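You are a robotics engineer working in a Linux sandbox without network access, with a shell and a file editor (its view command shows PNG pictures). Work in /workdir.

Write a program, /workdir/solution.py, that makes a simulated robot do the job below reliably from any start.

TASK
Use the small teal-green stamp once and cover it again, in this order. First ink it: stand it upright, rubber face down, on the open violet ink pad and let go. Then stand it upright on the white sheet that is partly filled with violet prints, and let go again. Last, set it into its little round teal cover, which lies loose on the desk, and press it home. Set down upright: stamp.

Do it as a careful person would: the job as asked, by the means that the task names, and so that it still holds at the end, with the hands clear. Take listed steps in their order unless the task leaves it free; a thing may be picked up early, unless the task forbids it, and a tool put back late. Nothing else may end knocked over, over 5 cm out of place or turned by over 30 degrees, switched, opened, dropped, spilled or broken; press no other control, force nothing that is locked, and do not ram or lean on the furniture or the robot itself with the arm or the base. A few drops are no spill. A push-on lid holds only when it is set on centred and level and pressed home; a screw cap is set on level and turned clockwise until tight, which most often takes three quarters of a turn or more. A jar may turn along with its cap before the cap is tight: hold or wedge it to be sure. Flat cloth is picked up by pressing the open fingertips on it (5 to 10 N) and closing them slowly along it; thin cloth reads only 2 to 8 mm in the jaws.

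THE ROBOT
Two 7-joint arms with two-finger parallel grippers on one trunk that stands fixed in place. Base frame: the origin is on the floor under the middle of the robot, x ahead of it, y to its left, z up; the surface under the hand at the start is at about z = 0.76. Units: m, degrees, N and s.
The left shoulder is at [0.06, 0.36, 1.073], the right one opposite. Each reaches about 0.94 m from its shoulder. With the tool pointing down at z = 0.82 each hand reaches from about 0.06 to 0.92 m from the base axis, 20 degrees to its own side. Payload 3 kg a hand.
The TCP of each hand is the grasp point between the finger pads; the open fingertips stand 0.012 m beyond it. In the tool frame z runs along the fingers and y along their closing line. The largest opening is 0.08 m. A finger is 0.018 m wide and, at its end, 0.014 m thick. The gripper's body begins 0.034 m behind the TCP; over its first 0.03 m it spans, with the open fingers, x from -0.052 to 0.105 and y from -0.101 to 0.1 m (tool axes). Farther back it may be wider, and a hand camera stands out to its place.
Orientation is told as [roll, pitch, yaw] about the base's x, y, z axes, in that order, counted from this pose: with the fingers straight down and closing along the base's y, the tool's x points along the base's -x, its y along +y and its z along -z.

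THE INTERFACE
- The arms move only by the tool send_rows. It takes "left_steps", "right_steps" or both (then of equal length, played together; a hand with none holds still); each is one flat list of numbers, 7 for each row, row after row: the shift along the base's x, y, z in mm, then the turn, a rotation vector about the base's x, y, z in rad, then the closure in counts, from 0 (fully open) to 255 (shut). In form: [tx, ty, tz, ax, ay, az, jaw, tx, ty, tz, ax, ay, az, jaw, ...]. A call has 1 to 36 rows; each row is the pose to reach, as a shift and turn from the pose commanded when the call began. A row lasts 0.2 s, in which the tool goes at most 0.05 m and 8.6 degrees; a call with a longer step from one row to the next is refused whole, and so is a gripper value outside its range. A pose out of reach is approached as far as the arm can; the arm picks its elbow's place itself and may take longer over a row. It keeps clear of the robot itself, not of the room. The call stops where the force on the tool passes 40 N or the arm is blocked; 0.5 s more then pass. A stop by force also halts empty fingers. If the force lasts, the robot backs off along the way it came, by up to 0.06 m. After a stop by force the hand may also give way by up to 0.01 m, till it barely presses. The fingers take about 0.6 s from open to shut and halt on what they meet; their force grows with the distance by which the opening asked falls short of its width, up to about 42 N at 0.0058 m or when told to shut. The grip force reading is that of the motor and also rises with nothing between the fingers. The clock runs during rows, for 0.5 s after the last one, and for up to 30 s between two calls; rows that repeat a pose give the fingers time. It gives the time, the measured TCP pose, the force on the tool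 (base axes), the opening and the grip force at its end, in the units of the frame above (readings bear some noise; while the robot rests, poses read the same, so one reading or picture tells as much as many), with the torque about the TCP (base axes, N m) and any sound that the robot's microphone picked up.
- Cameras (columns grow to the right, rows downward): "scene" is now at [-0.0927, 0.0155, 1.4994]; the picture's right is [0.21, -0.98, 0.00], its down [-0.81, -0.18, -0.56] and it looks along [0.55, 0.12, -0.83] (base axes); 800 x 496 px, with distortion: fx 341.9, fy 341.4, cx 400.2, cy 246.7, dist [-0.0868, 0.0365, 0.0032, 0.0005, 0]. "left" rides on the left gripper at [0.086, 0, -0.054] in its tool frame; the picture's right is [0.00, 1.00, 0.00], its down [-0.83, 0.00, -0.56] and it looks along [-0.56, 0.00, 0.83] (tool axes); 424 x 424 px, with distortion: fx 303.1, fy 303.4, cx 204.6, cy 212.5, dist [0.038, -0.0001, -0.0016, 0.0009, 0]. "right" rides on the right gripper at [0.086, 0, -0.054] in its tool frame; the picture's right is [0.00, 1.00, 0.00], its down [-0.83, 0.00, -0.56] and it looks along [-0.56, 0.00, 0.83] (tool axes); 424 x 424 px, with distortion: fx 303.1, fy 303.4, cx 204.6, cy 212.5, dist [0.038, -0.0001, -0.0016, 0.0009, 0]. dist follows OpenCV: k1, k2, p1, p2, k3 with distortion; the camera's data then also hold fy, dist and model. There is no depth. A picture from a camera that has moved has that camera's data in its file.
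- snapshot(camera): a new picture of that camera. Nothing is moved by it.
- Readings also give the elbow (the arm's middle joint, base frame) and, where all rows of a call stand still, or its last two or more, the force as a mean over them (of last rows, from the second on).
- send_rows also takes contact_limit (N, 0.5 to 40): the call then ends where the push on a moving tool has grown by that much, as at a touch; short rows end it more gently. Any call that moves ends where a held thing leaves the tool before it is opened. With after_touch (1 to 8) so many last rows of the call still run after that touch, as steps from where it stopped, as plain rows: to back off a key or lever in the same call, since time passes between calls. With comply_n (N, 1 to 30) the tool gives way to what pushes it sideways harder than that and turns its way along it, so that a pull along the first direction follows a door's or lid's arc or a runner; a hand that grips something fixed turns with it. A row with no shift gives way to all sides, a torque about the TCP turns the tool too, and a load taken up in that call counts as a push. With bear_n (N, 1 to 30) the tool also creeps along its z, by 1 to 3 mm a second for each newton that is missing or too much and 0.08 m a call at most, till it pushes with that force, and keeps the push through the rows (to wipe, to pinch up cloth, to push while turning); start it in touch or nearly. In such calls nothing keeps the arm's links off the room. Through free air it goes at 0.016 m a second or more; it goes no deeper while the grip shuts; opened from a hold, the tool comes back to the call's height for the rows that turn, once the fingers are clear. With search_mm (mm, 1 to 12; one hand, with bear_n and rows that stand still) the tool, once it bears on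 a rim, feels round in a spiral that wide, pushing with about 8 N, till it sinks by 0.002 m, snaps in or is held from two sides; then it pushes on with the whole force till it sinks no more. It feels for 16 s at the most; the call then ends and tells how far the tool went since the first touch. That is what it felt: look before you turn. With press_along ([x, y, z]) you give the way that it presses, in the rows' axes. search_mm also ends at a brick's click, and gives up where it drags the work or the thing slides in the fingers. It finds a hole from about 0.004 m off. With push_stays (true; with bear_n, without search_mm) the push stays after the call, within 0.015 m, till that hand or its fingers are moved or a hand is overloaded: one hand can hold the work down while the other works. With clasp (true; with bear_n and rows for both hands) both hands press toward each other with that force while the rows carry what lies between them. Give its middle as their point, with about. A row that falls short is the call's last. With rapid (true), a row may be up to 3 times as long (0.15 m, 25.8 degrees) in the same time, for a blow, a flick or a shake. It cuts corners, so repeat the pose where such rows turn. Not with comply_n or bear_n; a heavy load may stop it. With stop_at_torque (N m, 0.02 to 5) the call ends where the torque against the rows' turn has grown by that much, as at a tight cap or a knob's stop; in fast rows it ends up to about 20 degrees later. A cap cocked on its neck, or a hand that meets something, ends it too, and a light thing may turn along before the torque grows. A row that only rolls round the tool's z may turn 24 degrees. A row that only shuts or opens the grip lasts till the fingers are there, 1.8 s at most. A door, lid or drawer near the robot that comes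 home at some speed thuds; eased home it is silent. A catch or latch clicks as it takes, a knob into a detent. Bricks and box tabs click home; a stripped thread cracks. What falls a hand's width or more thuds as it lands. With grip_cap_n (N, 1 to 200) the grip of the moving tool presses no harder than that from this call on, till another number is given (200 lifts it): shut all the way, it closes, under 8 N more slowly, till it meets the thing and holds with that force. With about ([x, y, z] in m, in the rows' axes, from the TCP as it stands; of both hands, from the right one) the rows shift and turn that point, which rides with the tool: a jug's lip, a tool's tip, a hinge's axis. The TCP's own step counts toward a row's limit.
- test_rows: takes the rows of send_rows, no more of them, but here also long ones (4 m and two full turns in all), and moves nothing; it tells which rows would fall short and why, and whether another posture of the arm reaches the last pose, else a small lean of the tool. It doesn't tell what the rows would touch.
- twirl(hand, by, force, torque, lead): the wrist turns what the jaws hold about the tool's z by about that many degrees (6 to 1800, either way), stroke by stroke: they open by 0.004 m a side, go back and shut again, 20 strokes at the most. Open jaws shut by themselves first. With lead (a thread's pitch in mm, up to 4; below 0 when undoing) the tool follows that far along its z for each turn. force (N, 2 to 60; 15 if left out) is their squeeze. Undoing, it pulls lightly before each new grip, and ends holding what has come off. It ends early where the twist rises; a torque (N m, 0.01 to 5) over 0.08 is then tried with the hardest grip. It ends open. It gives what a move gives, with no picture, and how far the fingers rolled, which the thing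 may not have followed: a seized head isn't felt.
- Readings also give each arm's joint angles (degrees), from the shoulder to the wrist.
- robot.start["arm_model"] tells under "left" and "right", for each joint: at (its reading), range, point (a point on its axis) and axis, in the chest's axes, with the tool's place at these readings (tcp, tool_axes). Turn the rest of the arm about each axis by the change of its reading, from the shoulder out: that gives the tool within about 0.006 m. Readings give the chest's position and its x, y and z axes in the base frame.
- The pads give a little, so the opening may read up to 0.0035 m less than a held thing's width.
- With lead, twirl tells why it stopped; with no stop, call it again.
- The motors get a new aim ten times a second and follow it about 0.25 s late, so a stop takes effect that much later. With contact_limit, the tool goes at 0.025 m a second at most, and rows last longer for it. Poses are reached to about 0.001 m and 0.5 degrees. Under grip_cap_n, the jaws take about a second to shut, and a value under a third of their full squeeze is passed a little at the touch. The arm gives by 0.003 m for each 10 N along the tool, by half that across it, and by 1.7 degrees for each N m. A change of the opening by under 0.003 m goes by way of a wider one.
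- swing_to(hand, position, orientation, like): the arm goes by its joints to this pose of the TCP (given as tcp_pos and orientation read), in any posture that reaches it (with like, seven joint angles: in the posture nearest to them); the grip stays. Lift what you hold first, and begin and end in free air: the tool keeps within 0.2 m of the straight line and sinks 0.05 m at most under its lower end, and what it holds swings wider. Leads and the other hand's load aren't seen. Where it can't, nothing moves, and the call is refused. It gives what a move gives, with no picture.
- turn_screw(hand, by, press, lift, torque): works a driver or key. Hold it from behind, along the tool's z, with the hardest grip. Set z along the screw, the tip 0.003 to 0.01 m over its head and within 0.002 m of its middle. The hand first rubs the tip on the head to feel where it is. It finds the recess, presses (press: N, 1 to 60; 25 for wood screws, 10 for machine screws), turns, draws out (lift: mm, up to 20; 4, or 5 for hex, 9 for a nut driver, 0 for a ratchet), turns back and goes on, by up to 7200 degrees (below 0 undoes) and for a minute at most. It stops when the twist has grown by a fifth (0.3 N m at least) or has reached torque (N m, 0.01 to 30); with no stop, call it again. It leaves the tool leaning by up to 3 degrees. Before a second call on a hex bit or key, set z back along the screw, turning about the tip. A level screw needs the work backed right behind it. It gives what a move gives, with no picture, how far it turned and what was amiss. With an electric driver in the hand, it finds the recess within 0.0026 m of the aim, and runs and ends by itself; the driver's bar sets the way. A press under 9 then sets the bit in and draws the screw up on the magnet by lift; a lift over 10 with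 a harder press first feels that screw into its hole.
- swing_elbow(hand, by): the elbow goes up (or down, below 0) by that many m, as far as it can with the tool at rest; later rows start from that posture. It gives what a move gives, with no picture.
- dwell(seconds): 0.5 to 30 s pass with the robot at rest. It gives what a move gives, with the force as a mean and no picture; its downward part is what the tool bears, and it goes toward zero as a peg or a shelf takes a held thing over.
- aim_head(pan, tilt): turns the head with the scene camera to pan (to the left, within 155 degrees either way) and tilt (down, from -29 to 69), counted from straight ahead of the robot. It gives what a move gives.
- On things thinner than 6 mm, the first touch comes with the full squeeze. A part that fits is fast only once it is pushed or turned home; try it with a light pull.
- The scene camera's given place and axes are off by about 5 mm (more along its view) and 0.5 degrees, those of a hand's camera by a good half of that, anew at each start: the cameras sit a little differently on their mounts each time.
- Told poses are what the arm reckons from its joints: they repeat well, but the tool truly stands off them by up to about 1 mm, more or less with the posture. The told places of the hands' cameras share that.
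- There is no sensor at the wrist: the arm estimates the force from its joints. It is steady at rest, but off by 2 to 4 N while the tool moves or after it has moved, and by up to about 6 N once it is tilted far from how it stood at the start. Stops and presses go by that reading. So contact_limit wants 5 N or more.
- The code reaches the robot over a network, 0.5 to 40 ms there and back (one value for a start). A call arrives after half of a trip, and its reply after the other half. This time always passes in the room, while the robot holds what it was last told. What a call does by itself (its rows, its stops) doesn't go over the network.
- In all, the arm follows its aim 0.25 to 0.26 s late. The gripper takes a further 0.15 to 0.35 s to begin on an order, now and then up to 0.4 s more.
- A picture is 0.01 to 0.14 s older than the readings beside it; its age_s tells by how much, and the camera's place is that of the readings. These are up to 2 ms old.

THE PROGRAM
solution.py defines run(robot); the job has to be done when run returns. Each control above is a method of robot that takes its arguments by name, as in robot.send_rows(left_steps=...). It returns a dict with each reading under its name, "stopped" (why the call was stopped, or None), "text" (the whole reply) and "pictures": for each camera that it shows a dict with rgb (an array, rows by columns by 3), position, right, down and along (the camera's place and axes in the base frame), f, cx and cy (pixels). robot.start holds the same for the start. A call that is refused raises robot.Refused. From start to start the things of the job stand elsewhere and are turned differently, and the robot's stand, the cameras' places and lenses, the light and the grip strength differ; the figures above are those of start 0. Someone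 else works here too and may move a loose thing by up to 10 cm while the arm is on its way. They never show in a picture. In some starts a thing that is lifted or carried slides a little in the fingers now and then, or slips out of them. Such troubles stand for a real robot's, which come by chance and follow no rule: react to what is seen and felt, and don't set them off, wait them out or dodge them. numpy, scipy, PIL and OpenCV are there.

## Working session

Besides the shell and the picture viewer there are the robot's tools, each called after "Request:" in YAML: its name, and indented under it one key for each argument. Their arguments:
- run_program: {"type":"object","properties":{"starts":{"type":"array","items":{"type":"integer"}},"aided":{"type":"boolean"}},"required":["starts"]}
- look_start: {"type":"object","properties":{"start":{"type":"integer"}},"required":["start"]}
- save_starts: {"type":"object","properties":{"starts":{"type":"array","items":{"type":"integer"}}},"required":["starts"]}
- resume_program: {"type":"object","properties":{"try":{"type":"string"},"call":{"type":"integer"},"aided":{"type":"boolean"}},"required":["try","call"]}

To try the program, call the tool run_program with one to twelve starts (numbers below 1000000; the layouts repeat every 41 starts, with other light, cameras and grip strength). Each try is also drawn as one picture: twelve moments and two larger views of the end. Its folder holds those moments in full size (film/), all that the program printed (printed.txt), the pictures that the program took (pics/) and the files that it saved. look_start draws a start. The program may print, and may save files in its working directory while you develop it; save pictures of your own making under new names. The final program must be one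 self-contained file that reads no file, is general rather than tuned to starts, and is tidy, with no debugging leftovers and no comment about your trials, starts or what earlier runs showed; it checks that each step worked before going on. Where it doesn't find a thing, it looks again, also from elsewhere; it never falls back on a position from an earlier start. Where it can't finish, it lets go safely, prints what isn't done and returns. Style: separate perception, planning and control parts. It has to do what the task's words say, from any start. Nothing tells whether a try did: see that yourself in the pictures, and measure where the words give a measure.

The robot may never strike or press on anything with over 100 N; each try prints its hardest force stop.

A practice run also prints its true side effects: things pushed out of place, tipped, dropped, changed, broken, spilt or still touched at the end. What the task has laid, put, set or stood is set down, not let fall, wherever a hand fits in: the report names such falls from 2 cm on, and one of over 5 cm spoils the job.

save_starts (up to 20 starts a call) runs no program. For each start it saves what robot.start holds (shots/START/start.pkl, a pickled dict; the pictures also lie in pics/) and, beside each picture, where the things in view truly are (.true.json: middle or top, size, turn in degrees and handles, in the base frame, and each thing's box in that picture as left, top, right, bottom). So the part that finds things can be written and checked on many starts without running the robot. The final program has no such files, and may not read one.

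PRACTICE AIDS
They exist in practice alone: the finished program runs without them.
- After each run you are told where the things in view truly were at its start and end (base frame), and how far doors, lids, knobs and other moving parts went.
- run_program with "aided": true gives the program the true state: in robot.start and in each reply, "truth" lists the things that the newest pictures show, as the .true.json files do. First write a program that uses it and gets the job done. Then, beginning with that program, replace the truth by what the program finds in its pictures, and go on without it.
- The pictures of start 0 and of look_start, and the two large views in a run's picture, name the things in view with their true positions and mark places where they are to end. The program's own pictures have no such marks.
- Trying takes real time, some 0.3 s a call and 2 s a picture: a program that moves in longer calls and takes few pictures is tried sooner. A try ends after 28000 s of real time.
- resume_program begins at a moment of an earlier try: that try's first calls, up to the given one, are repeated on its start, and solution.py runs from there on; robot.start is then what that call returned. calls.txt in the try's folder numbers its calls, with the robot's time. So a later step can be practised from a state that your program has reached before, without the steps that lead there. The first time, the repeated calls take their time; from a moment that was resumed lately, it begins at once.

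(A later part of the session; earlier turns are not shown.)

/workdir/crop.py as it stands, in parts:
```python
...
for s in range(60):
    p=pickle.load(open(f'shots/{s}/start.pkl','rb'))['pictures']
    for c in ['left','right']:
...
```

View /workdir/v/a.png

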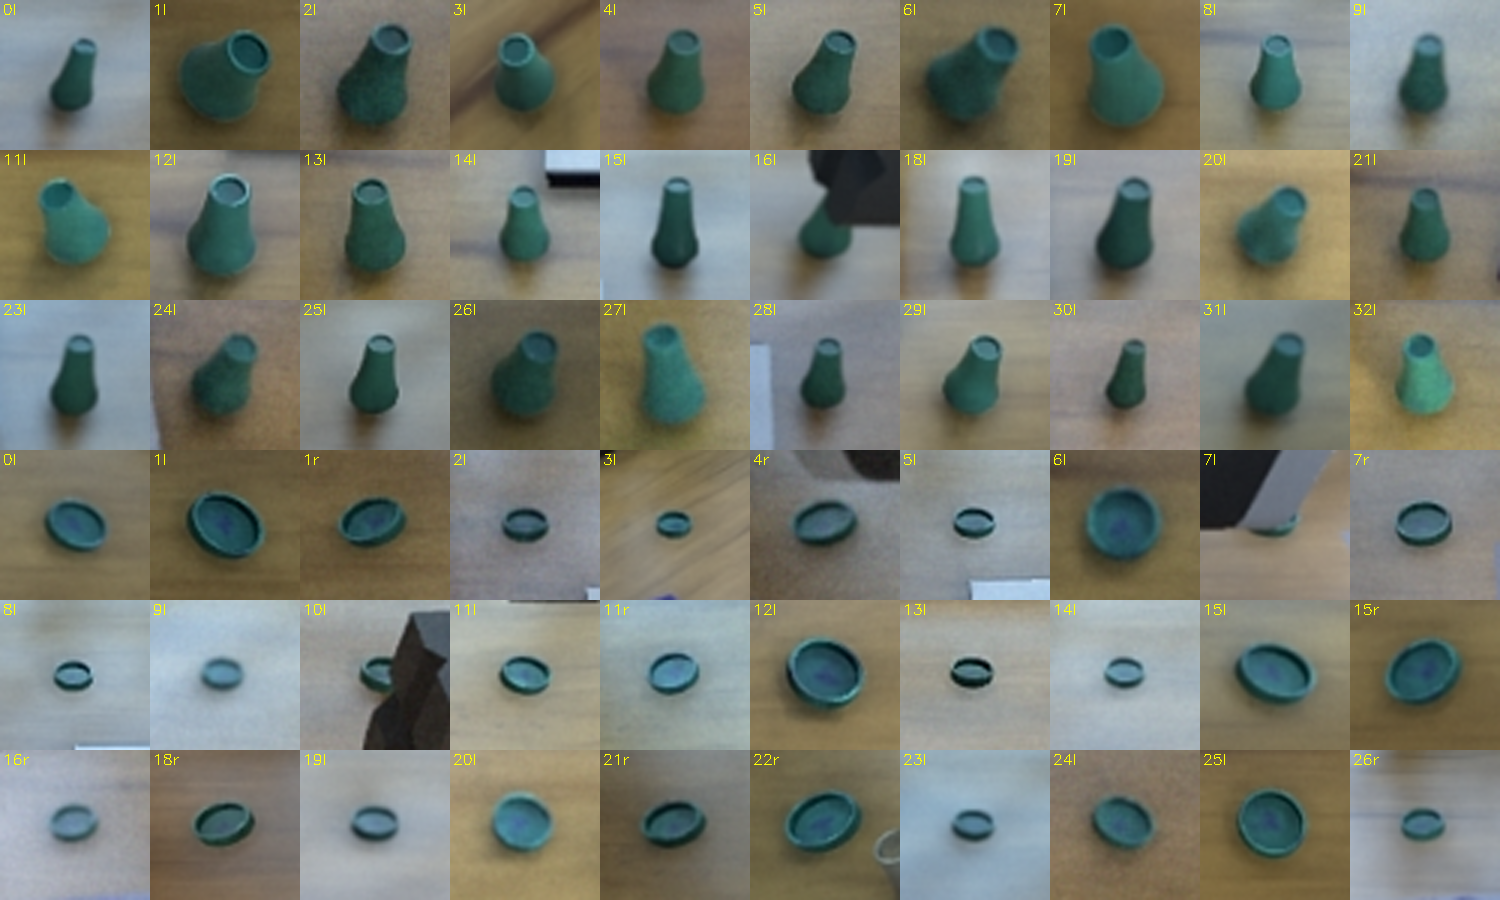

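View /workdir/v/b.png

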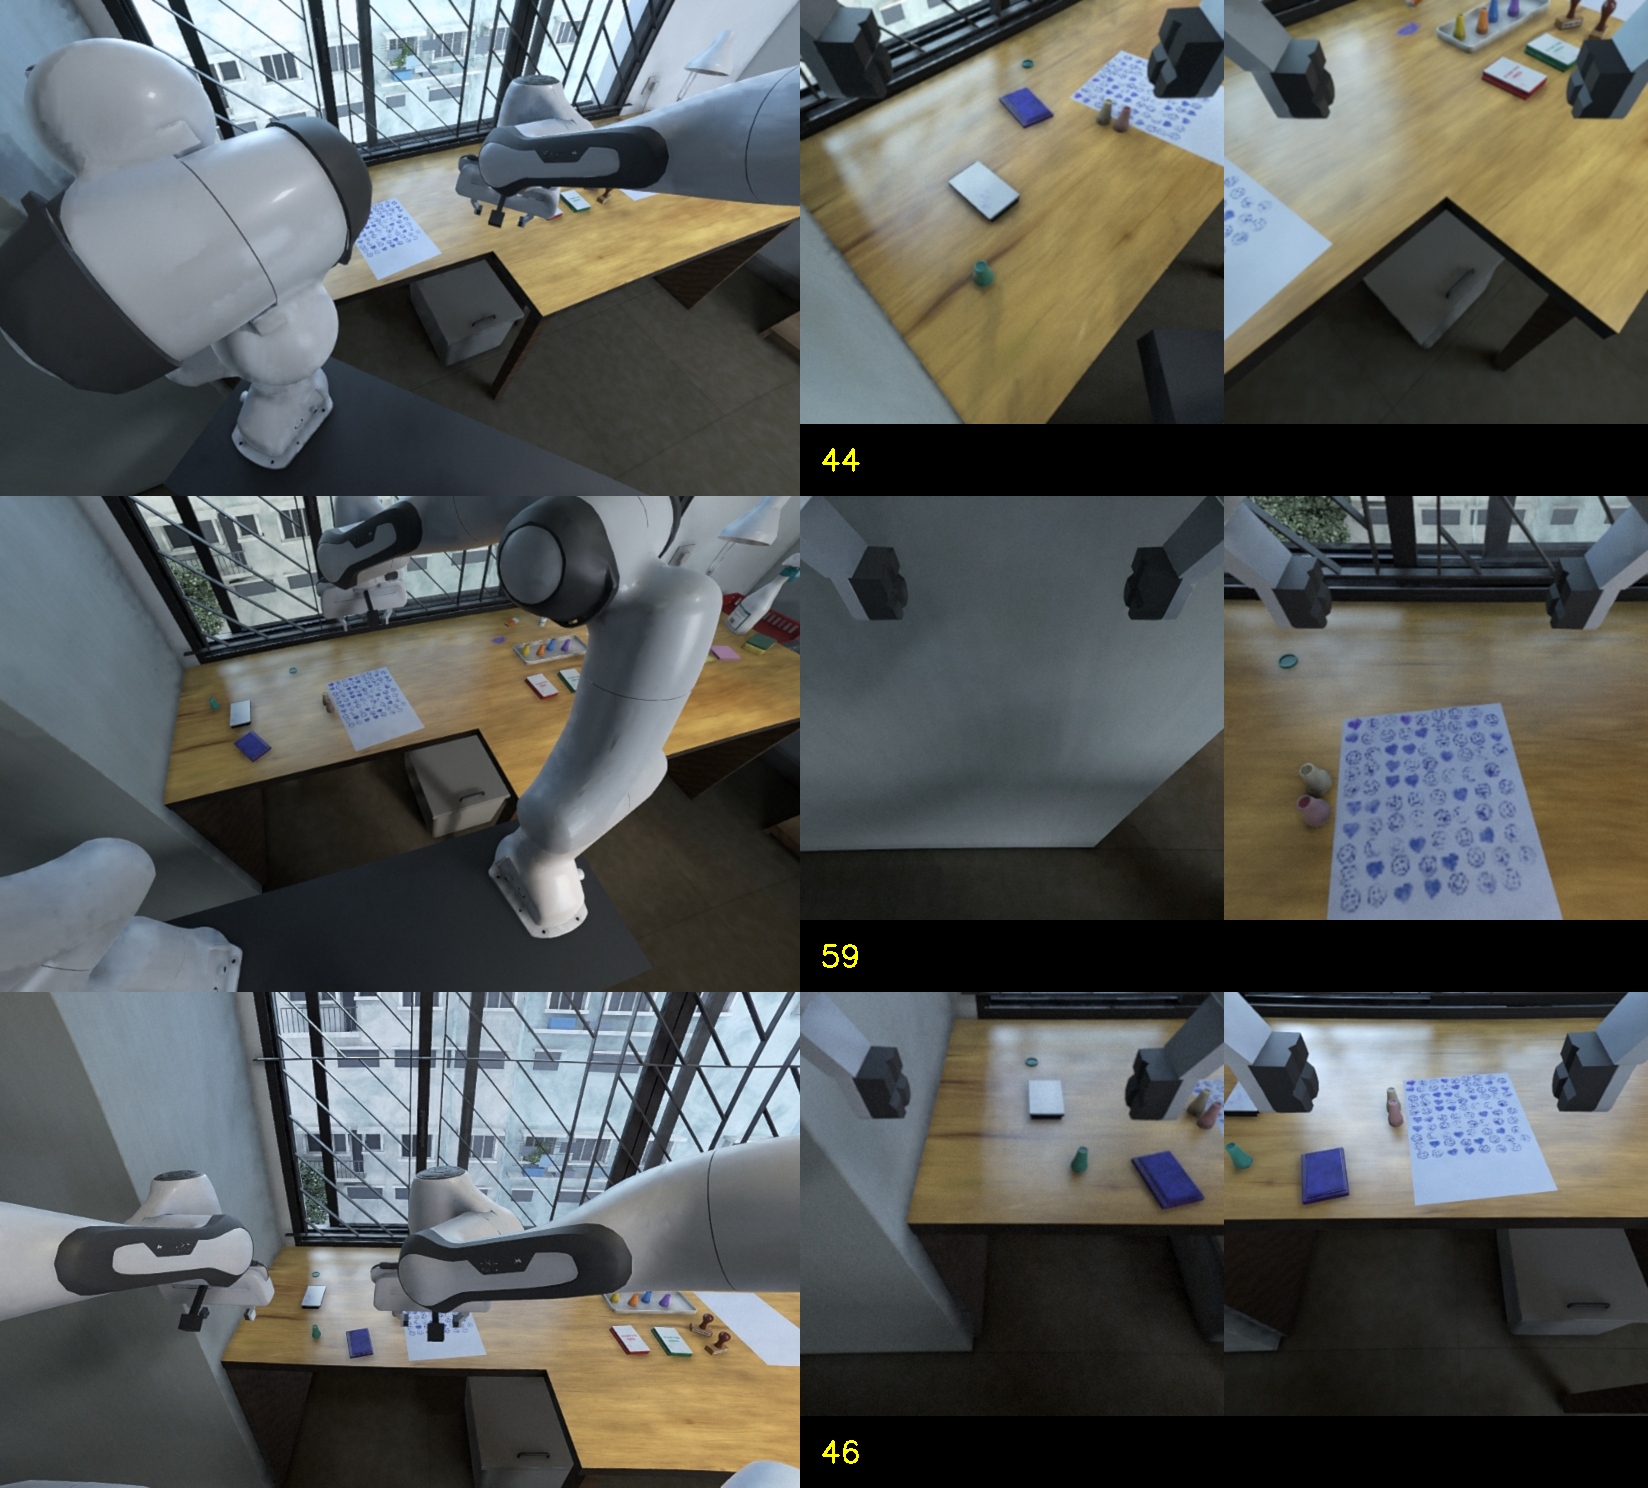

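```bash
cd /workdir; cat > geo.py <<'E'
import numpy as np,cv2,pickle,json
def project(p,P):
    P=np.asarray(P,float); d=P-np.asarray(p['position'])
    z=d@np.asarray(p['along']); x=d@np.asarray(p['right'])/z; y=d@np.asarray(p['down'])/z
    k1,k2,p1,p2,k3=p['dist']; r2=x*x+y*y; rad=1+k1*r2+k2*r2*r2+k3*r2**3
    xd=x*rad+2*p1*x*y+p2*(r2+2*x*x); yd=y*rad+p1*(r2+2*y*y)+2*p2*x*y
    u=p['f']*xd+p['cx']; v=p['fy']*yd+p['cy']
    bad=(z<=0)|(r2>3)
    return np.where(bad,-1e4,u),np.where(bad,-1e4,v)
def ortho(p,x0,x1,y0,y1,res,z=0.76):
    xs=np.arange(x1,x0,-res); ys=np.arange(y1,y0,-res)
    X,Y=np.meshgrid(xs,ys,indexing='ij')
    u,v=project(p,np.stack([X,Y,np.full_like(X,z)],-1))
    return cv2.remap(p['rgb'],u.astype(np.float32),v.astype(np.float32),cv2.INTER_CUBIC)
def load(s): return pickle.load(open(f'shots/{s}/start.pkl','rb'))
def truth(s):
    T={}
    for c in ['scene','left','right']:
        for t in json.load(open(f'shots/{s}/pics/000_{c}.true.json'))['things']:
            T.setdefault(t['name'],t)
    return T
E
python3 - <<'E'
from geo import *
ims=[]
for s,c in [(17,'scene'),(1,'left'),(3,'left'),(3,'scene')]:
    p=load(s)['pictures'][c]
    im=ortho(p,0,1.2,-0.6,1.0,0.002).copy()
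    for x in np.arange(0,1.2,.1):
        r=int((1.2-x)/.002); cv2.line(im,(0,r),(799,r),(255,0,0),1); cv2.putText(im,'%.1f'%x,(0,r-2),0,.4,(255,255,0))
    for y in np.arange(-.6,1,.1):
        r=int((1-y)/.002); cv2.line(im,(r,0),(r,599),(255,0,0),1); cv2.putText(im,'%.1f'%y,(r,10),0,.4,(255,255,0))
    ims.append(im[:600,:800])
cv2.imwrite('v/a.png',np.vstack([np.hstack(ims[:2]),np.hstack(ims[2:])])[...,::-1])
print(truth(3))
E
```

```text
{'teal smile stamp': {'name': 'teal smile stamp', 'centre': [0.217, 0.698, 0.78], 'size': [0.026, 0.025, 0.04], 'yaw': 28.0, 'tilt': 0, 'foot_top_z': [0.76, 0.8]}, 'violet ink pad': {'name': 'violet ink pad', 'centre': [0.551, 0.643, 0.766], 'size': [0.064, 0.095, 0.012], 'yaw': -59.0, 'tilt': 0, 'foot_top_z': [0.76, 0.772]}, 'half stamped sheet': {'name': 'half stamped sheet', 'centre': [0.576, 0.377, 0.76], 'corners': [[0.75, 0.429, 0.76], [0.584, 0.558, 0.761], [0.402, 0.324, 0.76], [0.567, 0.195, 0.76]], 'top_z': 0.761, 'own_corners': [[0.402, 0.324, 0.76], [0.567, 0.195, 0.76], [0.75, 0.429, 0.76], [0.584, 0.558, 0.761]], 'lies_open': 1.0, 'box': [355, 147, 470, 253]}, 'cover of the teal stamp': {'name': 'cover of the teal stamp', 'centre': [0.695, 0.637, 0.763], 'size': [0.026, 0.026, 0.006], 'yaw': -75.0, 'tilt': 0, 'foot_top_z': [0.76, 0.766]}, 'lid of the violet ink pad': {'name': 'lid of the violet ink pad', 'centre': [0.353, 0.707, 0.766], 'size': [0.06, 0.099, 0.012], 'yaw': -45.0, 'tilt': 0, 'foot_top_z': [0.76, 0.772]}}
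```

View /workdir/v/a.png

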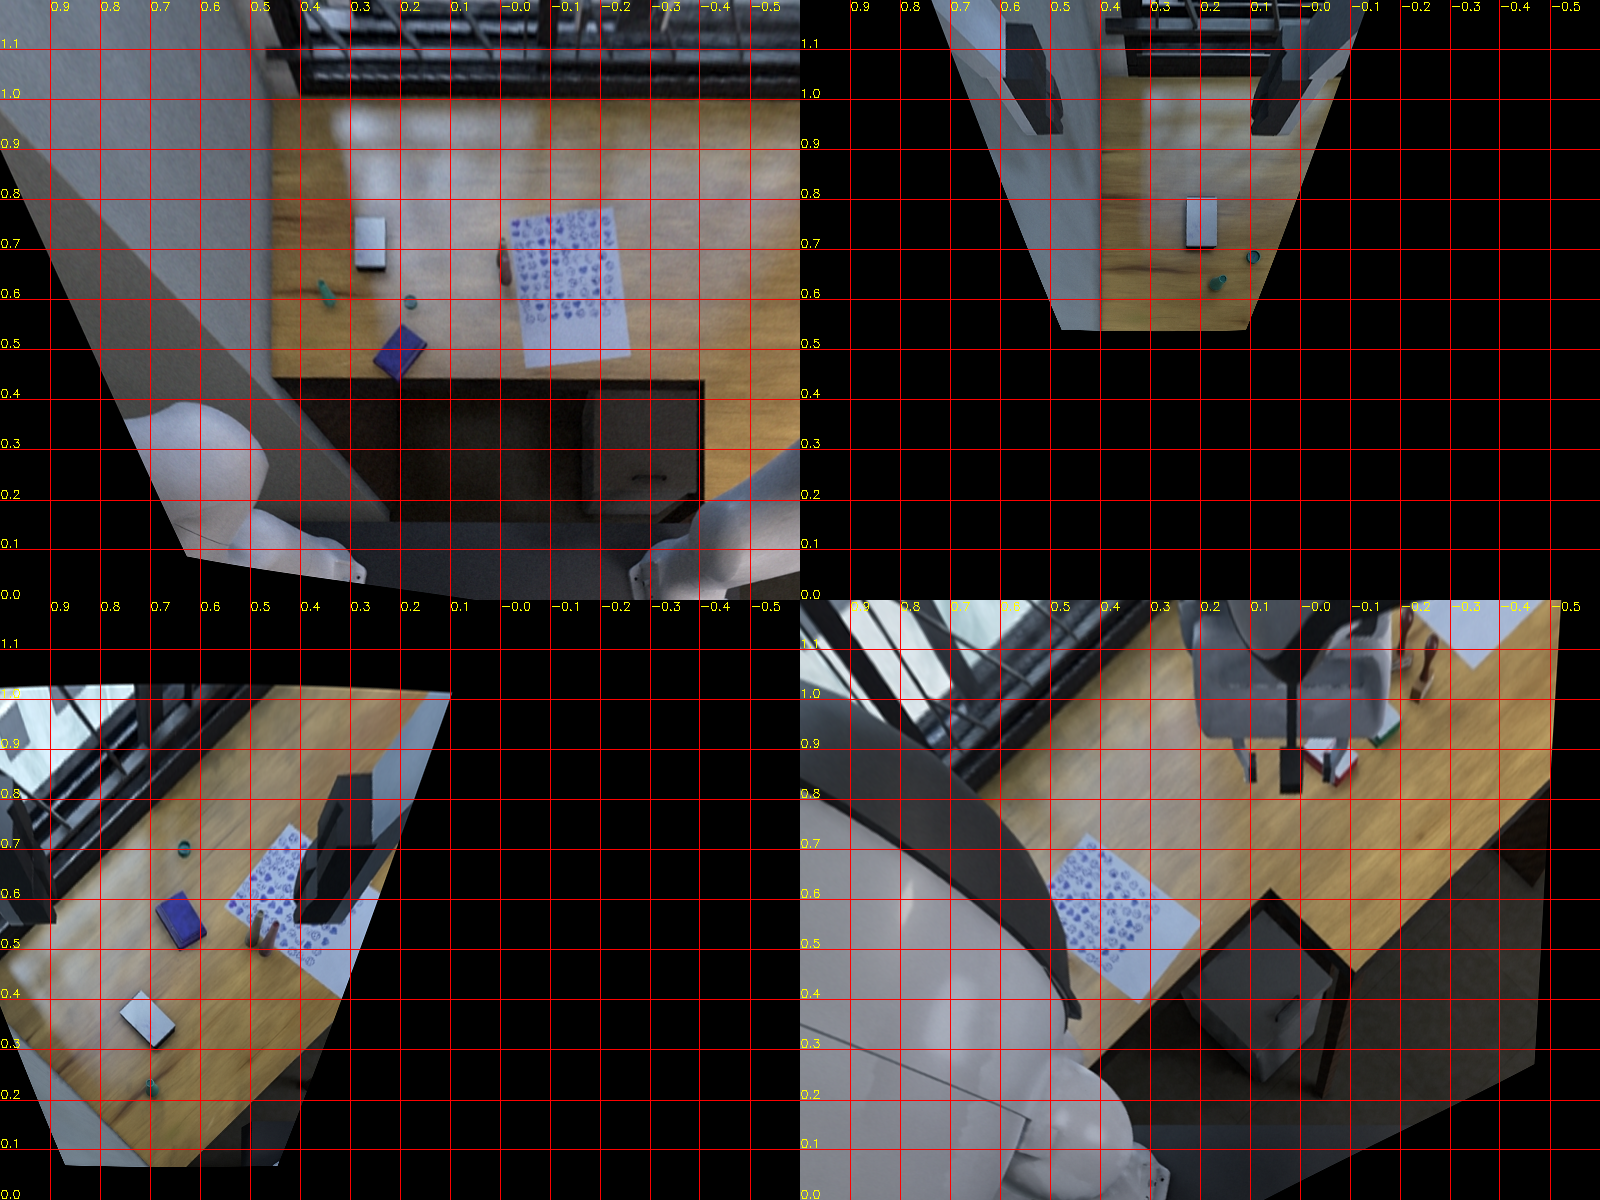

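```bash
cd /workdir; cat > base.py <<'E'
import numpy as np, cv2, pickle, time
from scipy.spatial.transform import Rotation as Rot
R0=np.diag([-1.,1,-1])
def rpy(r,p,y): return Rot.from_euler('xyz',[r,p,y],degrees=True).as_matrix()@R0
def ori(yaw,pitch=0): return rpy(0,pitch,yaw)
class A:
    def __init__(s,robot,hand,shared):
        s.r=robot; s.h=hand; s.sh=shared; s.jaw=0
    @property
    def last(s): return s.sh['last']
    @property
    def p(s): return np.array(s.last[s.h+'_tcp_pos'])
    @property
    def R(s): return rpy(*s.last[s.h+'_orientation'])
    def show(s,tag=''):
        l=s.last;h=s.h
        print(tag,'t',l['time'],l[h+'_tcp_pos'],l[h+'_orientation'],'F',l[h+'_ft_force'],'T',l[h+'_torque'],'open',l[h+'_opening'],l[h+'_gripper_force'],'q',l[h+'_joint angles'],'stop',l['stopped'],list(l.get('pictures',{})),[x for x in l['text'].split('\n') if not x.startswith(('left_','right_','time','chest','head'))])
    def rows(s,rows,**k):
        s.sh['last']=s.r.send_rows(**{s.h+'_steps':[float(x) for r in rows for x in r]},**k); return s.last
    def go(s,p=None,R=None,jaw=None,step=0.04,hold=0,**k):
        p=s.p if p is None else np.array(p); R=s.R if R is None else R
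        if jaw is not None: s.jaw=jaw
        d=p-s.p; rv=Rot.from_matrix(R@s.R.T).as_rotvec()
        n=int(max(1,np.ceil(np.linalg.norm(d)/step),np.ceil(np.degrees(np.linalg.norm(rv))/8)))
        rows=[[*(d*1000*(i/n)),*(rv*(i/n)),s.jaw] for i in range(1,n+1)]
        rows+=[rows[-1]]*hold
        return s.rows(rows,**k)
    def grip(s,jaw,**k):
        s.jaw=jaw; return s.rows([[0,0,0,0,0,0,jaw]]*2,**k)
    def snap(s,cam=None):
        r=s.r.snapshot(camera=cam or s.h); s.sh['snap']=r; return r['pictures'][cam or s.h]
def T(rep,name):
    t=rep['truth']; t=t['things'] if isinstance(t,dict) else t
    for x in t:
        if x['name']==name: return x
E
cat > e1.py <<'E'
def run(robot):
    sh={'last':robot.start}; L=A(robot,'left',sh); Rr=A(robot,'right',sh)
    print(type(robot.start['truth']))
    st=np.array(T(robot.start,'teal smile stamp')['centre']); cv=np.array(T(robot.start,'cover of the teal stamp')['centre'])
    Rr.go([0.45,-0.4,1.05]); Rr.show('park')
    L.go([st[0],st[1],0.9],ori(0)); L.show('above')
    print(sh['last'].get('truth'))
    x=T(sh['last'],'teal smile stamp'); st=np.array(x['centre'])
    L.go([st[0],st[1],0.83],ori(0)); L.show('above')
    L.go([st[0],st[1],0.81],ori(0,-25)); L.show('side')
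    L.go([st[0],st[1],0.81],ori(0,0)); L.show('side')
    for z in [0.805,0.795,0.79,0.785,0.78,0.775]:
        L.go([st[0],st[1],z],ori(0),step=0.01); L.show('down')
        L.grip(255,grip_cap_n=10); L.show('grip'); print(T(sh['last'],'teal smile stamp'))
        L.grip(130); L.show('open')
    L.go([st[0],st[1],0.787],ori(0),step=0.01); L.show('down')
    L.grip(255,grip_cap_n=20); L.show('grip')
    L.go([st[0],st[1],0.82],ori(0),step=0.01); L.show('lift'); print(T(sh['last'],'teal smile stamp'))
    L.go([cv[0],cv[1],0.82],ori(0),step=0.02); L.show('over'); print(T(sh['last'],'teal smile stamp'))
    cv=np.array(T(sh['last'],'cover of the teal stamp')['centre'])
    L.go([cv[0],cv[1],0.80],ori(0),step=0.01); L.show('over'); print(T(sh['last'],'teal smile stamp'))
    for z in np.arange(0.795,0.7815,-0.001):
        L.go([cv[0],cv[1],z],ori(0),step=0.01,hold=2); L.show('press %.3f'%z); print(T(sh['last'],'teal smile stamp'),T(sh['last'],'cover of the teal stamp'))
    L.go([cv[0],cv[1],0.80],ori(0),step=0.01); L.show('pull'); print(T(sh['last'],'teal smile stamp'),T(sh['last'],'cover of the teal stamp'))
    L.go([cv[0],cv[1],0.789],ori(0),step=0.01); L.show('down')
    L.grip(0)
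    L.go([cv[0],cv[1],0.9],ori(0)); L.show('up')
    r=robot.test_rows(left_steps=[300,100,-100,0,0,0,0]); print(r)
    r=robot.snapshot(camera='scene'); print(r.keys(), r['text'])
E
cat base.py e1.py > solution.py
```

```text
(no output)
```

Request:
run_program:
  starts: [1]
  aided: true

```text
start 1: the program ran to its end; ended at 69 s after 48 calls; force stops 0; side effects: none; picture: runs/004_start1/film.png
truly, at the start (base frame, m): teal smile stamp middle [0.63, 0.169, 0.78], turned 133.0 degrees; violet ink pad middle [0.599, 0.003, 0.766], turned -92.0 degrees; half stamped sheet middle [0.673, -0.191, 0.76], its own corners [[0.513, -0.105, 0.76], [0.539, -0.314, 0.76], [0.834, -0.277, 0.76], [0.808, -0.069, 0.761]], 100% lying open; cover of the teal stamp middle [0.685, 0.094, 0.763], turned 5.0 degrees; lid of the violet ink pad middle [0.75, 0.2, 0.766], turned -90.0 degrees; pink wink stamp middle [0.688, -0.065, 0.782], turned -50.0 degrees; cover of the pink stamp middle [0.688, -0.065, 0.763], turned -50.0 degrees; cream heart stamp middle [0.721, -0.059, 0.782], turned -100.0 degrees
truly, at the end (base frame, m): teal smile stamp middle [0.543, 0.189, 0.78], turned 130.0 degrees; violet ink pad middle [0.599, 0.003, 0.766], turned -92.0 degrees; half stamped sheet middle [0.673, -0.191, 0.76], its own corners [[0.513, -0.105, 0.76], [0.539, -0.314, 0.76], [0.834, -0.277, 0.76], [0.808, -0.069, 0.761]], 100% lying open; cover of the teal stamp middle [0.685, 0.094, 0.763], turned 5.0 degrees; lid of the violet ink pad middle [0.75, 0.2, 0.766], turned -90.0 degrees; cream heart stamp middle [0.721, -0.059, 0.782], turned -100.0 degrees; pink wink stamp middle [0.688, -0.065, 0.782], turned -50.0 degrees; cover of the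 cream stamp middle [0.721, -0.059, 0.763], turned -100.0 degrees; cover of the pink stamp middle [0.688, -0.065, 0.763], turned -50.0 degrees
78], 'size': [0.026, 0.025, 0.04], 'yaw': 130.0, 'tilt': 0, 'foot_top_z': [0.76, 0.8]} {'name': 'cover of the teal stamp', 'centre': [0.685, 0.094, 0.763], 'size': [0.026, 0.026, 0.006], 'yaw': 5.0, 'tilt': 0, 'foot_top_z': [0.76, 0.766]}
down t 65.8 [0.6844, 0.0943, 0.7897] [0.3, 0.1, 0.1] F [-0.3, 0.7, -0.3] T [0.03, 0.05, -0.2] open 0.0009 0.1 q [17.5, 45.2, 6.3, 95.0, -7.2, 40.4, 27.5] stop None [] ["left joints allow a turn about the tool's z of: [260.0, -120.0]"]
up t 68.7 [0.6854, 0.0939, 0.8999] [-0.3, 0.0, 0.1] F [-0.7, 0.1, -0.2] T [0.02, -0.03, -0.06] open 0.0799 0.0 q [16.4, 33.9, 7.7, 96.3, -5.3, 50.0, 26.2] stop None [] ["left joints allow a turn about the tool's z of: [260.0, -120.0]"]
{'stopped': None, 'text': 'left hand would fall short: row 1 (row 1: the arm is stretched; short by 0.162 m and 0.0 degrees; no clear posture reaches the last pose from here)', 'left hand would fall short': 'row 1 (row 1: the arm is stretched; short by 0.162 m and 0.0 degrees; no clear posture reaches the last pose from here)', 'truth': [{'name': 'teal smile stamp', 'centre': [0.543, 0.189, 0.78], 'size': [0.026, 0.025, 0.04], 'yaw': 130.0, 'tilt': 0, 'foot_top_z': [0.76, 0.8]}, {'name': 'violet ink pad', 'centre': [0.599, 0.003, 0.766], 'size': [0.064, 0.095, 0.012], 'yaw': -92.0, 'tilt': 0, 'foot_top_z': [0.76, 0.772]}, {'name': 'half stamped sheet', 'centre': [0.673, -0.191, 0.76], 'corners': [[0.834, -0.277, 0.76], [0.808, -0.069, 0.761], [0.513, -0.105, 0.76], [0.539, -0.314, 0.76]], 'top_z': 0.761, 'own_corners': [[0.513, -0.105, 0.76], [0.539, -0.314, 0.76], [0.834, -0.277, 0.76], [0.808, -0.069, 0.761]], 'lies_open': 1.0}, {'name':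 'cover of the teal stamp', 'centre': [0.685, 0.094, 0.763], 'size': [0.026, 0.026, 0.006], 'yaw': 5.0, 'tilt': 0, 'foot_top_z': [0.76, 0.766]}, {'name': 'lid of the violet ink pad', 'centre': [0.75, 0.2, 0.766], 'size': [0.06, 0.099, 0.012], 'yaw': -90.0, 'tilt': 0, 'foot_top_z': [0.76, 0.772]}, {'name': 'cream heart stamp', 'centre': [0.721, -0.059, 0.782], 'size': [0.026, 0.025, 0.04], 'yaw': -100.0, 'tilt': 0, 'foot_top_z': [0.762, 0.802]}, {'name': 'pink wink stamp', 'centre': [0.688, -0.065, 0.782], 'size': [0.026, 0.025, 0.04], 'yaw': -50.0, 'tilt': 0, 'foot_top_z': [0.762, 0.802]}, {'name': 'cover of the pink stamp', 'centre': [0.688, -0.065, 0.763], 'size': [0.026, 0.026, 0.006], 'yaw': -50.0, 'tilt': 0, 'foot_top_z': [0.76, 0.766]}], 'pictures': {}}
dict_keys(['stopped', 'text', 'taken', 'truth', 'pictures']) taken
```

```bash
cd /workdir; ls runs/004_start1 runs/004_start1/pics | head -30; cut -c1-260 runs/004_start1/printed.txt | head -24; head -5 runs/004_start1/calls.txt | cut -c1-200
```

```text
runs/004_start1:
calls.txt
film
film.png
pics
printed.txt
solution.py

runs/004_start1/pics:
000_left.json
000_left.png
000_right.json
000_right.png
000_scene.json
000_scene.png
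060_scene.json
060_scene.png
<class 'list'>
park t 1.9 [0.4502, -0.4006, 1.05] [0.2, 0.0, 0.1] F [0.3, -0.3, -1.0] T [0.15, -0.01, -0.12] open 0.0801 0.0 q [5.8, -26.5, -11.3, 148.4, -5.7, 57.8, -1.4] stop None [] ["right joints allow a turn about the tool's z of: [170.0, -250.0]"]
above t 3.4 [0.63, 0.1685, 0.8997] [0.1, 0.0, 0.0] F [-0.4, 0.4, -0.1] T [-0.15, 0.14, -0.09] open 0.0801 0.0 q [13.2, 22.0, 5.6, 115.8, -3.3, 42.4, 20.7] stop None [] ["left joints allow a turn about the tool's z of: [260.0, -130.0]"]
[{'name': 'teal smile stamp', 'centre': [0.63, 0.169, 0.78], 'size': [0.026, 0.025, 0.04], 'yaw': 133.0, 'tilt': 0, 'foot_top_z': [0.76, 0.8]}, {'name': 'violet ink pad', 'centre': [0.599, 0.003, 0.766], 'size': [0.064, 0.095, 0.012], 'yaw': -92.0, 'tilt': 0, 
above t 4.3 [0.6296, 0.1694, 0.8305] [0.0, 0.0, 0.0] F [0.2, -0.5, 0.5] T [0.16, 0.02, -0.1] open 0.0801 0.1 q [13.6, 29.6, 4.9, 116.0, -4.2, 34.6, 21.3] stop None [] ["left joints allow a turn about the tool's z of: [260.0, -130.0]"]
side t 5.8 [0.6303, 0.1692, 0.8099] [-0.1, -25.0, -0.3] F [-0.1, -1.8, -0.5] T [0.11, 0.02, -0.06] open 0.0801 0.2 q [35.9, 32.6, -19.0, 128.9, -19.4, -3.8, 41.1] stop None [] ["left joints allow a turn about the tool's z of: [290.0, -150.0]"]
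side t 7.1 [0.6299, 0.169, 0.8095] [0.0, 0.3, 0.0] F [0.4, 0.8, -0.2] T [-0.03, 0.05, -0.08] open 0.0801 0.0 q [11.5, 32.4, 6.9, 115.3, -6.7, 32.9, 23.0] stop None [] ["left joints allow a turn about the tool's z of: [260.0, -130.0]"]
down t 7.8 [0.6298, 0.169, 0.8049] [-0.1, -0.3, 0.1] F [-0.7, -0.9, -0.5] T [0.07, -0.07, -0.05] open 0.0801 0.0 q [11.6, 32.8, 6.7, 115.6, -6.9, 31.6, 23.3] stop None [] ["left joints allow a turn about the tool's z of: [260.0, -130.0]"]
grip t 13.5 [0.6297, 0.169, 0.8049] [-0.1, -0.3, 0.1] F [-0.4, -0.6, -0.1] T [0.03, -0.06, -0.03] open 0.0 7.1 q [11.6, 32.8, 6.7, 115.6, -6.9, 31.6, 23.3] stop None [] ["left joints allow a turn about the tool's z of: [260.0, -130.0]"]
{'name': 'teal smile stamp', 'centre': [0.543, 0.189, 0.78], 'size': [0.026, 0.025, 0.04], 'yaw': 130.0, 'tilt': 0, 'foot_top_z': [0.76, 0.8]}
open t 14.8 [0.6297, 0.169, 0.8049] [-0.1, -0.3, 0.1] F [-0.5, -0.8, -0.1] T [0.01, -0.06, 0.01] open 0.0389 0.0 q [11.6, 32.8, 6.7, 115.6, -6.9, 31.6, 23.3] stop None [] ["left joints allow a turn about the tool's z of: [260.0, -130.0]"]
down t 15.6 [0.6295, 0.1691, 0.795] [0.3, 0.1, 0.2] F [0.5, 1.1, -0.1] T [-0.08, 0.23, -0.11] open 0.0389 0.1 q [12.1, 34.2, 6.3, 115.0, -7.3, 31.4, 23.8] stop None [] ["left joints allow a turn about the tool's z of: [260.0, -130.0]"]
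grip t 18.7 [0.6301, 0.1691, 0.795] [0.3, 0.1, 0.3] F [1.2, -0.1, -1.2] T [-0.03, 0.05, -0.19] open 0.0009 0.1 q [12.1, 34.3, 6.3, 114.8, -7.3, 31.5, 23.8] stop None [] ["left joints allow a turn about the tool's z of: [260.0, -130.0]"]
{'name': 'teal smile stamp', 'centre': [0.543, 0.189, 0.78], 'size': [0.026, 0.025, 0.04], 'yaw': 130.0, 'tilt': 0, 'foot_top_z': [0.76, 0.8]}
open t 20.0 [0.6301, 0.1691, 0.795] [0.3, 0.1, 0.3] F [1.6, -0.1, -0.7] T [-0.02, 0.09, -0.2] open 0.0387 0.1 q [12.1, 34.3, 6.3, 114.8, -7.3, 31.5, 23.8] stop None [] ["left joints allow a turn about the tool's z of: [260.0, -130.0]"]
down t 20.7 [0.6306, 0.1679, 0.7906] [-0.1, -0.2, -0.2] F [0.1, 0.2, -0.6] T [-0.05, -0.07, -0.21] open 0.0387 0.1 q [11.9, 34.8, 6.5, 114.9, -7.2, 30.5, 23.2] stop None [] ["left joints allow a turn about the tool's z of: [260.0, -130.0]"]
grip t 23.8 [0.6301, 0.1695, 0.7906] [-0.1, -0.2, -0.2] F [0.4, -0.3, 0.1] T [0.19, 0.07, -0.19] open 0.0 0.1 q [11.8, 34.7, 6.4, 115.1, -7.2, 30.3, 23.2] stop None [] ["left joints allow a turn about the tool's z of: [260.0, -130.0]"]
{'name': 'teal smile stamp', 'centre': [0.543, 0.189, 0.78], 'size': [0.026, 0.025, 0.04], 'yaw': 130.0, 'tilt': 0, 'foot_top_z': [0.76, 0.8]}
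open t 25.3 [0.6301, 0.1695, 0.7906] [-0.1, -0.2, -0.2] F [0.5, -0.5, -0.1] T [0.2, 0.13, -0.21] open 0.0389 0.1 q [11.8, 34.7, 6.4, 115.1, -7.2, 30.3, 23.2] stop None [] ["left joints allow a turn about the tool's z of: [260.0, -130.0]"]
down t 26.0 [0.6296, 0.1684, 0.785] [0.0, 0.2, 0.2] F [-0.3, 0.2, 0.6] T [0.06, 0.04, -0.06] open 0.0389 0.1 q [12.0, 35.5, 6.3, 114.5, -7.2, 30.5, 23.6] stop None [] ["left joints allow a turn about the tool's z of: [260.0, -130.0]"]
grip t 29.1 [0.6299, 0.1685, 0.785] [0.0, 0.1, 0.2] F [-0.2, -0.4, 0.4] T [0.03, -0.05, -0.11] open 0.0 27.6 q [12.0, 35.5, 6.3, 114.5, -7.2, 30.4, 23.5] stop None [] ["left joints allow a turn about the tool's z of: [260.0, -130.0]"]
{'name': 'teal smile stamp', 'centre': [0.543, 0.189, 0.78], 'size': [0.026, 0.025, 0.04], 'yaw': 130.0, 'tilt': 0, 'foot_top_z': [0.76, 0.8]}
open t 30.6 [0.6299, 0.1685, 0.785] [0.0, 0.1, 0.2] F [-0.3, -0.5, 0.4] T [0.06, -0.04, -0.14] open 0.0389 0.0 q [12.0, 35.5, 6.3, 114.5, -7.2, 30.4, 23.5] stop None [] ["left joints allow a turn about the tool's z of: [260.0, -130.0]"]
down t 31.4 [0.63, 0.1684, 0.7794] [0.0, 0.1, 0.2] F [-0.1, -0.1, 0.0] T [-0.05, 0.02, 0.1] open 0.0389 0.1 q [12.1, 36.2, 6.2, 114.3, -7.3, 29.9, 23.6] stop None [] ["left joints allow a turn about the tool's z of: [260.0, -130.0]"]
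1 1.9 s send_rows
2 3.4 s send_rows
3 4.3 s send_rows
4 5.8 s send_rows
5 7.1 s send_rows
```

View /workdir/runs/004_start1/film.png

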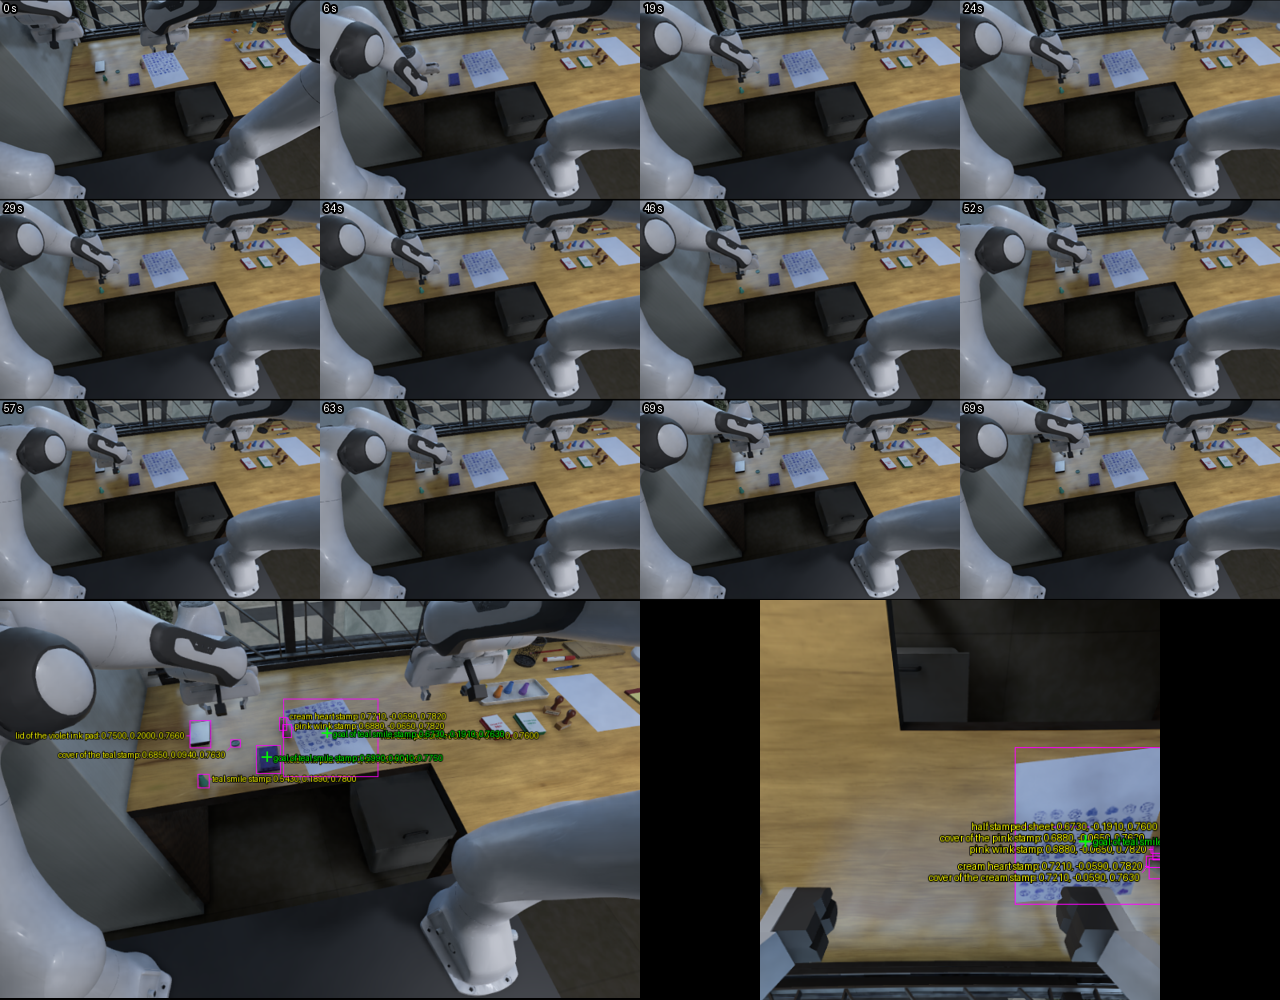

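```bash
cd /workdir; python3 - <<'E'
s=open('base.py').read()
s=s.replace("""[x for x in l['text'].split('\\n') if not x.startswith(('left_','right_','time','chest','head'))])""","""[x for x in l['text'].split('\\n') if not x.startswith(('left_','right_','time','chest','head','left joints','right joints'))])""")
s=s.replace("'q',l[h+'_joint angles'],","").replace(",list(l.get('pictures',{}))","")
s+='''
def TT(rep,name):
    x=T(rep,name)
    return None if x is None else (x['centre'],x['tilt'],x['foot_top_z'])
S='teal smile stamp'; C='cover of the teal stamp'
'''
open('base.py','w').write(s)
E
cat > e1.py <<'E'
def run(robot):
    sh={'last':robot.start}; L=A(robot,'left',sh); Rr=A(robot,'right',sh)
    st=np.array(T(robot.start,S)['centre']); cv=np.array(T(robot.start,C)['centre'])
    Rr.go([0.45,-0.4,1.05]); Rr.show('park')
    L.go([st[0],st[1],0.9],ori(0)); L.show('above')
    L.go([st[0],st[1],0.85],ori(0)); L.snap()
    st=np.array(T(sh['snap'],S)['centre'])
    L.go([st[0],st[1],0.83],ori(0)); L.show('above'); L.snap()
    L.go([st[0],st[1],0.81],ori(0,-30)); L.show('side'); L.snap()
    L.go([st[0],st[1],0.81],ori(0,0),jaw=130); L.show('side'); L.snap()
    for z in [0.805,0.795,0.79,0.785,0.78,0.775]:
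        L.go([st[0],st[1],z],ori(0),step=0.01); L.show('down')
        L.grip(255,grip_cap_n=10); L.show('grip'); print(TT(sh['last'],S)); L.snap()
        L.grip(130)
    L.go([st[0],st[1],0.787],ori(0),step=0.01); L.show('down'); L.snap()
    L.grip(255,grip_cap_n=20); L.show('grip'); L.snap()
    L.go([st[0],st[1],0.82],ori(0),step=0.01); L.show('lift'); L.snap(); print(TT(sh['last'],S))
    L.go([cv[0],cv[1],0.82],ori(0),step=0.02); L.show('over');  L.snap(); print(TT(sh['last'],S))
    cv=np.array(T(sh['last'],C)['centre'])
    L.go([cv[0],cv[1],0.80],ori(0),step=0.01); L.show('over');  L.snap(); print(TT(sh['last'],S))
    z0=L.p[2]
    for i in range(16):
        L.rows([[0,0,-1,0,0,0,255]]*3); L.show('press %.3f'%(z0-0.001*(i+1))); print(TT(sh['last'],S),TT(sh['last'],C))
        if i in(6,15): L.snap()
    L.go([cv[0],cv[1],0.80],ori(0),step=0.01); L.show('pull'); print(TT(sh['last'],S),TT(sh['last'],C)); L.snap()
    L.go([cv[0],cv[1],0.789],ori(0),step=0.01); L.show('down')
    L.grip(0); L.snap()
    L.go([cv[0],cv[1],0.9],ori(0)); L.show('up')
E
cat base.py e1.py > solution.py
```

```text
(no output)
```

Request:
run_program:
  starts: [1]
  aided: true

```text
start 1: the program ran to its end; ended at 64 s after 68 calls; force stops 0; side effects: none; picture: runs/005_start1/film.png
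truly, at the start (base frame, m): teal smile stamp middle [0.63, 0.169, 0.78], turned 133.0 degrees; violet ink pad middle [0.599, 0.003, 0.766], turned -92.0 degrees; half stamped sheet middle [0.673, -0.191, 0.76], its own corners [[0.513, -0.105, 0.76], [0.539, -0.314, 0.76], [0.834, -0.277, 0.76], [0.808, -0.069, 0.761]], 100% lying open; cover of the teal stamp middle [0.685, 0.094, 0.763], turned 5.0 degrees; lid of the violet ink pad middle [0.75, 0.2, 0.766], turned -90.0 degrees; pink wink stamp middle [0.688, -0.065, 0.782], turned -50.0 degrees; cover of the pink stamp middle [0.688, -0.065, 0.763], turned -50.0 degrees; cream heart stamp middle [0.721, -0.059, 0.782], turned -100.0 degrees
truly, at the end (base frame, m): teal smile stamp middle [0.685, 0.094, 0.782], turned 130.0 degrees; violet ink pad middle [0.599, 0.003, 0.766], turned -92.0 degrees; half stamped sheet middle [0.673, -0.191, 0.76], its own corners [[0.513, -0.105, 0.76], [0.539, -0.314, 0.76], [0.834, -0.277, 0.76], [0.808, -0.069, 0.761]], 100% lying open; cover of the teal stamp middle [0.685, 0.094, 0.763], turned 6.0 degrees; lid of the violet ink pad middle [0.75, 0.2, 0.766], turned -90.0 degrees; cream heart stamp middle [0.721, -0.059, 0.782], turned -100.0 degrees; pink wink stamp middle [0.688, -0.065, 0.782], turned -50.0 degrees; cover of the cream stamp middle [0.721, -0.059, 0.763], turned -100.0 degrees; cover of the pink stamp middle [0.688, -0.065, 0.763], turned -50.0 degrees
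 0.094, 0.783], 6, [0.761, 0.804]) ([0.685, 0.092, 0.763], 0, [0.76, 0.766])
press 0.792 t 50.9 [0.6852, 0.0934, 0.7929] [0.0, -0.3, 0.4] F [0.4, 0.2, 1.0] T [0.02, 0.02, -0.24] open 0.0187 20.3 stop None []
([0.685, 0.094, 0.782], 6, [0.761, 0.804]) ([0.686, 0.092, 0.763], 0, [0.76, 0.766])
press 0.791 t 52.0 [0.6854, 0.0933, 0.7927] [0.0, -0.3, 0.4] F [0.2, 0.2, 3.0] T [0.02, 0.07, -0.22] open 0.0187 20.8 stop None []
([0.686, 0.094, 0.782], 6, [0.76, 0.804]) ([0.686, 0.092, 0.763], 0, [0.76, 0.766])
press 0.790 t 53.1 [0.6852, 0.0933, 0.7927] [0.0, -0.4, 0.4] F [0.8, 0.6, 4.6] T [-0.1, 0.0, -0.19] open 0.0187 20.6 stop None []
([0.685, 0.094, 0.782], 6, [0.76, 0.804]) ([0.686, 0.092, 0.763], 0, [0.76, 0.766])
press 0.789 t 54.2 [0.6853, 0.0934, 0.7925] [0.1, -0.3, 0.4] F [-2.3, 1.2, 7.3] T [0.08, -0.07, -0.08] open 0.0185 20.3 stop None ['heard: snap']
([0.686, 0.094, 0.782], 5, [0.761, 0.803]) ([0.686, 0.092, 0.763], 0, [0.76, 0.766])
press 0.788 t 55.4 [0.6854, 0.0935, 0.7925] [0.1, -0.3, 0.4] F [-2.3, 1.4, 7.2] T [0.04, -0.04, -0.12] open 0.0185 20.4 stop None []
([0.686, 0.094, 0.782], 5, [0.761, 0.803]) ([0.686, 0.092, 0.763], 0, [0.76, 0.766])
press 0.787 t 56.5 [0.6853, 0.0934, 0.7924] [0.0, -0.5, 0.4] F [-1.5, 1.5, 7.9] T [-0.04, -0.05, -0.05] open 0.0185 20.2 stop None []
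([0.686, 0.094, 0.782], 5, [0.761, 0.803]) ([0.686, 0.092, 0.763], 0, [0.76, 0.766])
press 0.786 t 57.6 [0.6853, 0.0933, 0.7923] [0.0, -0.5, 0.4] F [-2.4, 1.8, 9.9] T [-0.04, -0.04, -0.07] open 0.0185 20.4 stop None []
([0.686, 0.093, 0.782], 4, [0.761, 0.803]) ([0.686, 0.092, 0.763], 0, [0.76, 0.766])
press 0.785 t 58.7 [0.6854, 0.0932, 0.7923] [0.0, -0.5, 0.4] F [-3.4, 2.1, 12.0] T [0.0, -0.01, -0.07] open 0.0185 20.6 stop None []
([0.686, 0.093, 0.782], 4, [0.761, 0.803]) ([0.686, 0.092, 0.763], 0, [0.76, 0.766])
press 0.784 t 59.8 [0.6854, 0.0931, 0.7922] [0.0, -0.5, 0.4] F [-4.0, 2.7, 14.4] T [0.03, 0.06, -0.07] open 0.0185 20.5 stop None []
([0.686, 0.093, 0.782], 4, [0.761, 0.803]) ([0.686, 0.092, 0.763], 0, [0.76, 0.766])
pull t 60.5 [0.6846, 0.0946, 0.7926] [0.2, 0.4, -0.1] F [1.3, -1.3, 0.8] T [0.1, 0.05, -0.18] open 0.0185 20.4 stop None []
([0.685, 0.095, 0.782], 3, [0.761, 0.803]) ([0.684, 0.094, 0.763], 1, [0.76, 0.767])
down t 61.2 [0.6856, 0.0939, 0.7924] [-0.2, 0.0, 0.0] F [-1.6, 1.6, 7.8] T [0.14, 0.0, -0.12] open 0.0185 20.2 stop None []
up t 64.5 [0.6846, 0.0936, 0.896] [-0.1, 0.1, 0.0] F [0.5, -0.6, -1.1] T [0.19, 0.08, -0.24] open 0.0801 0.1 stop None []
```

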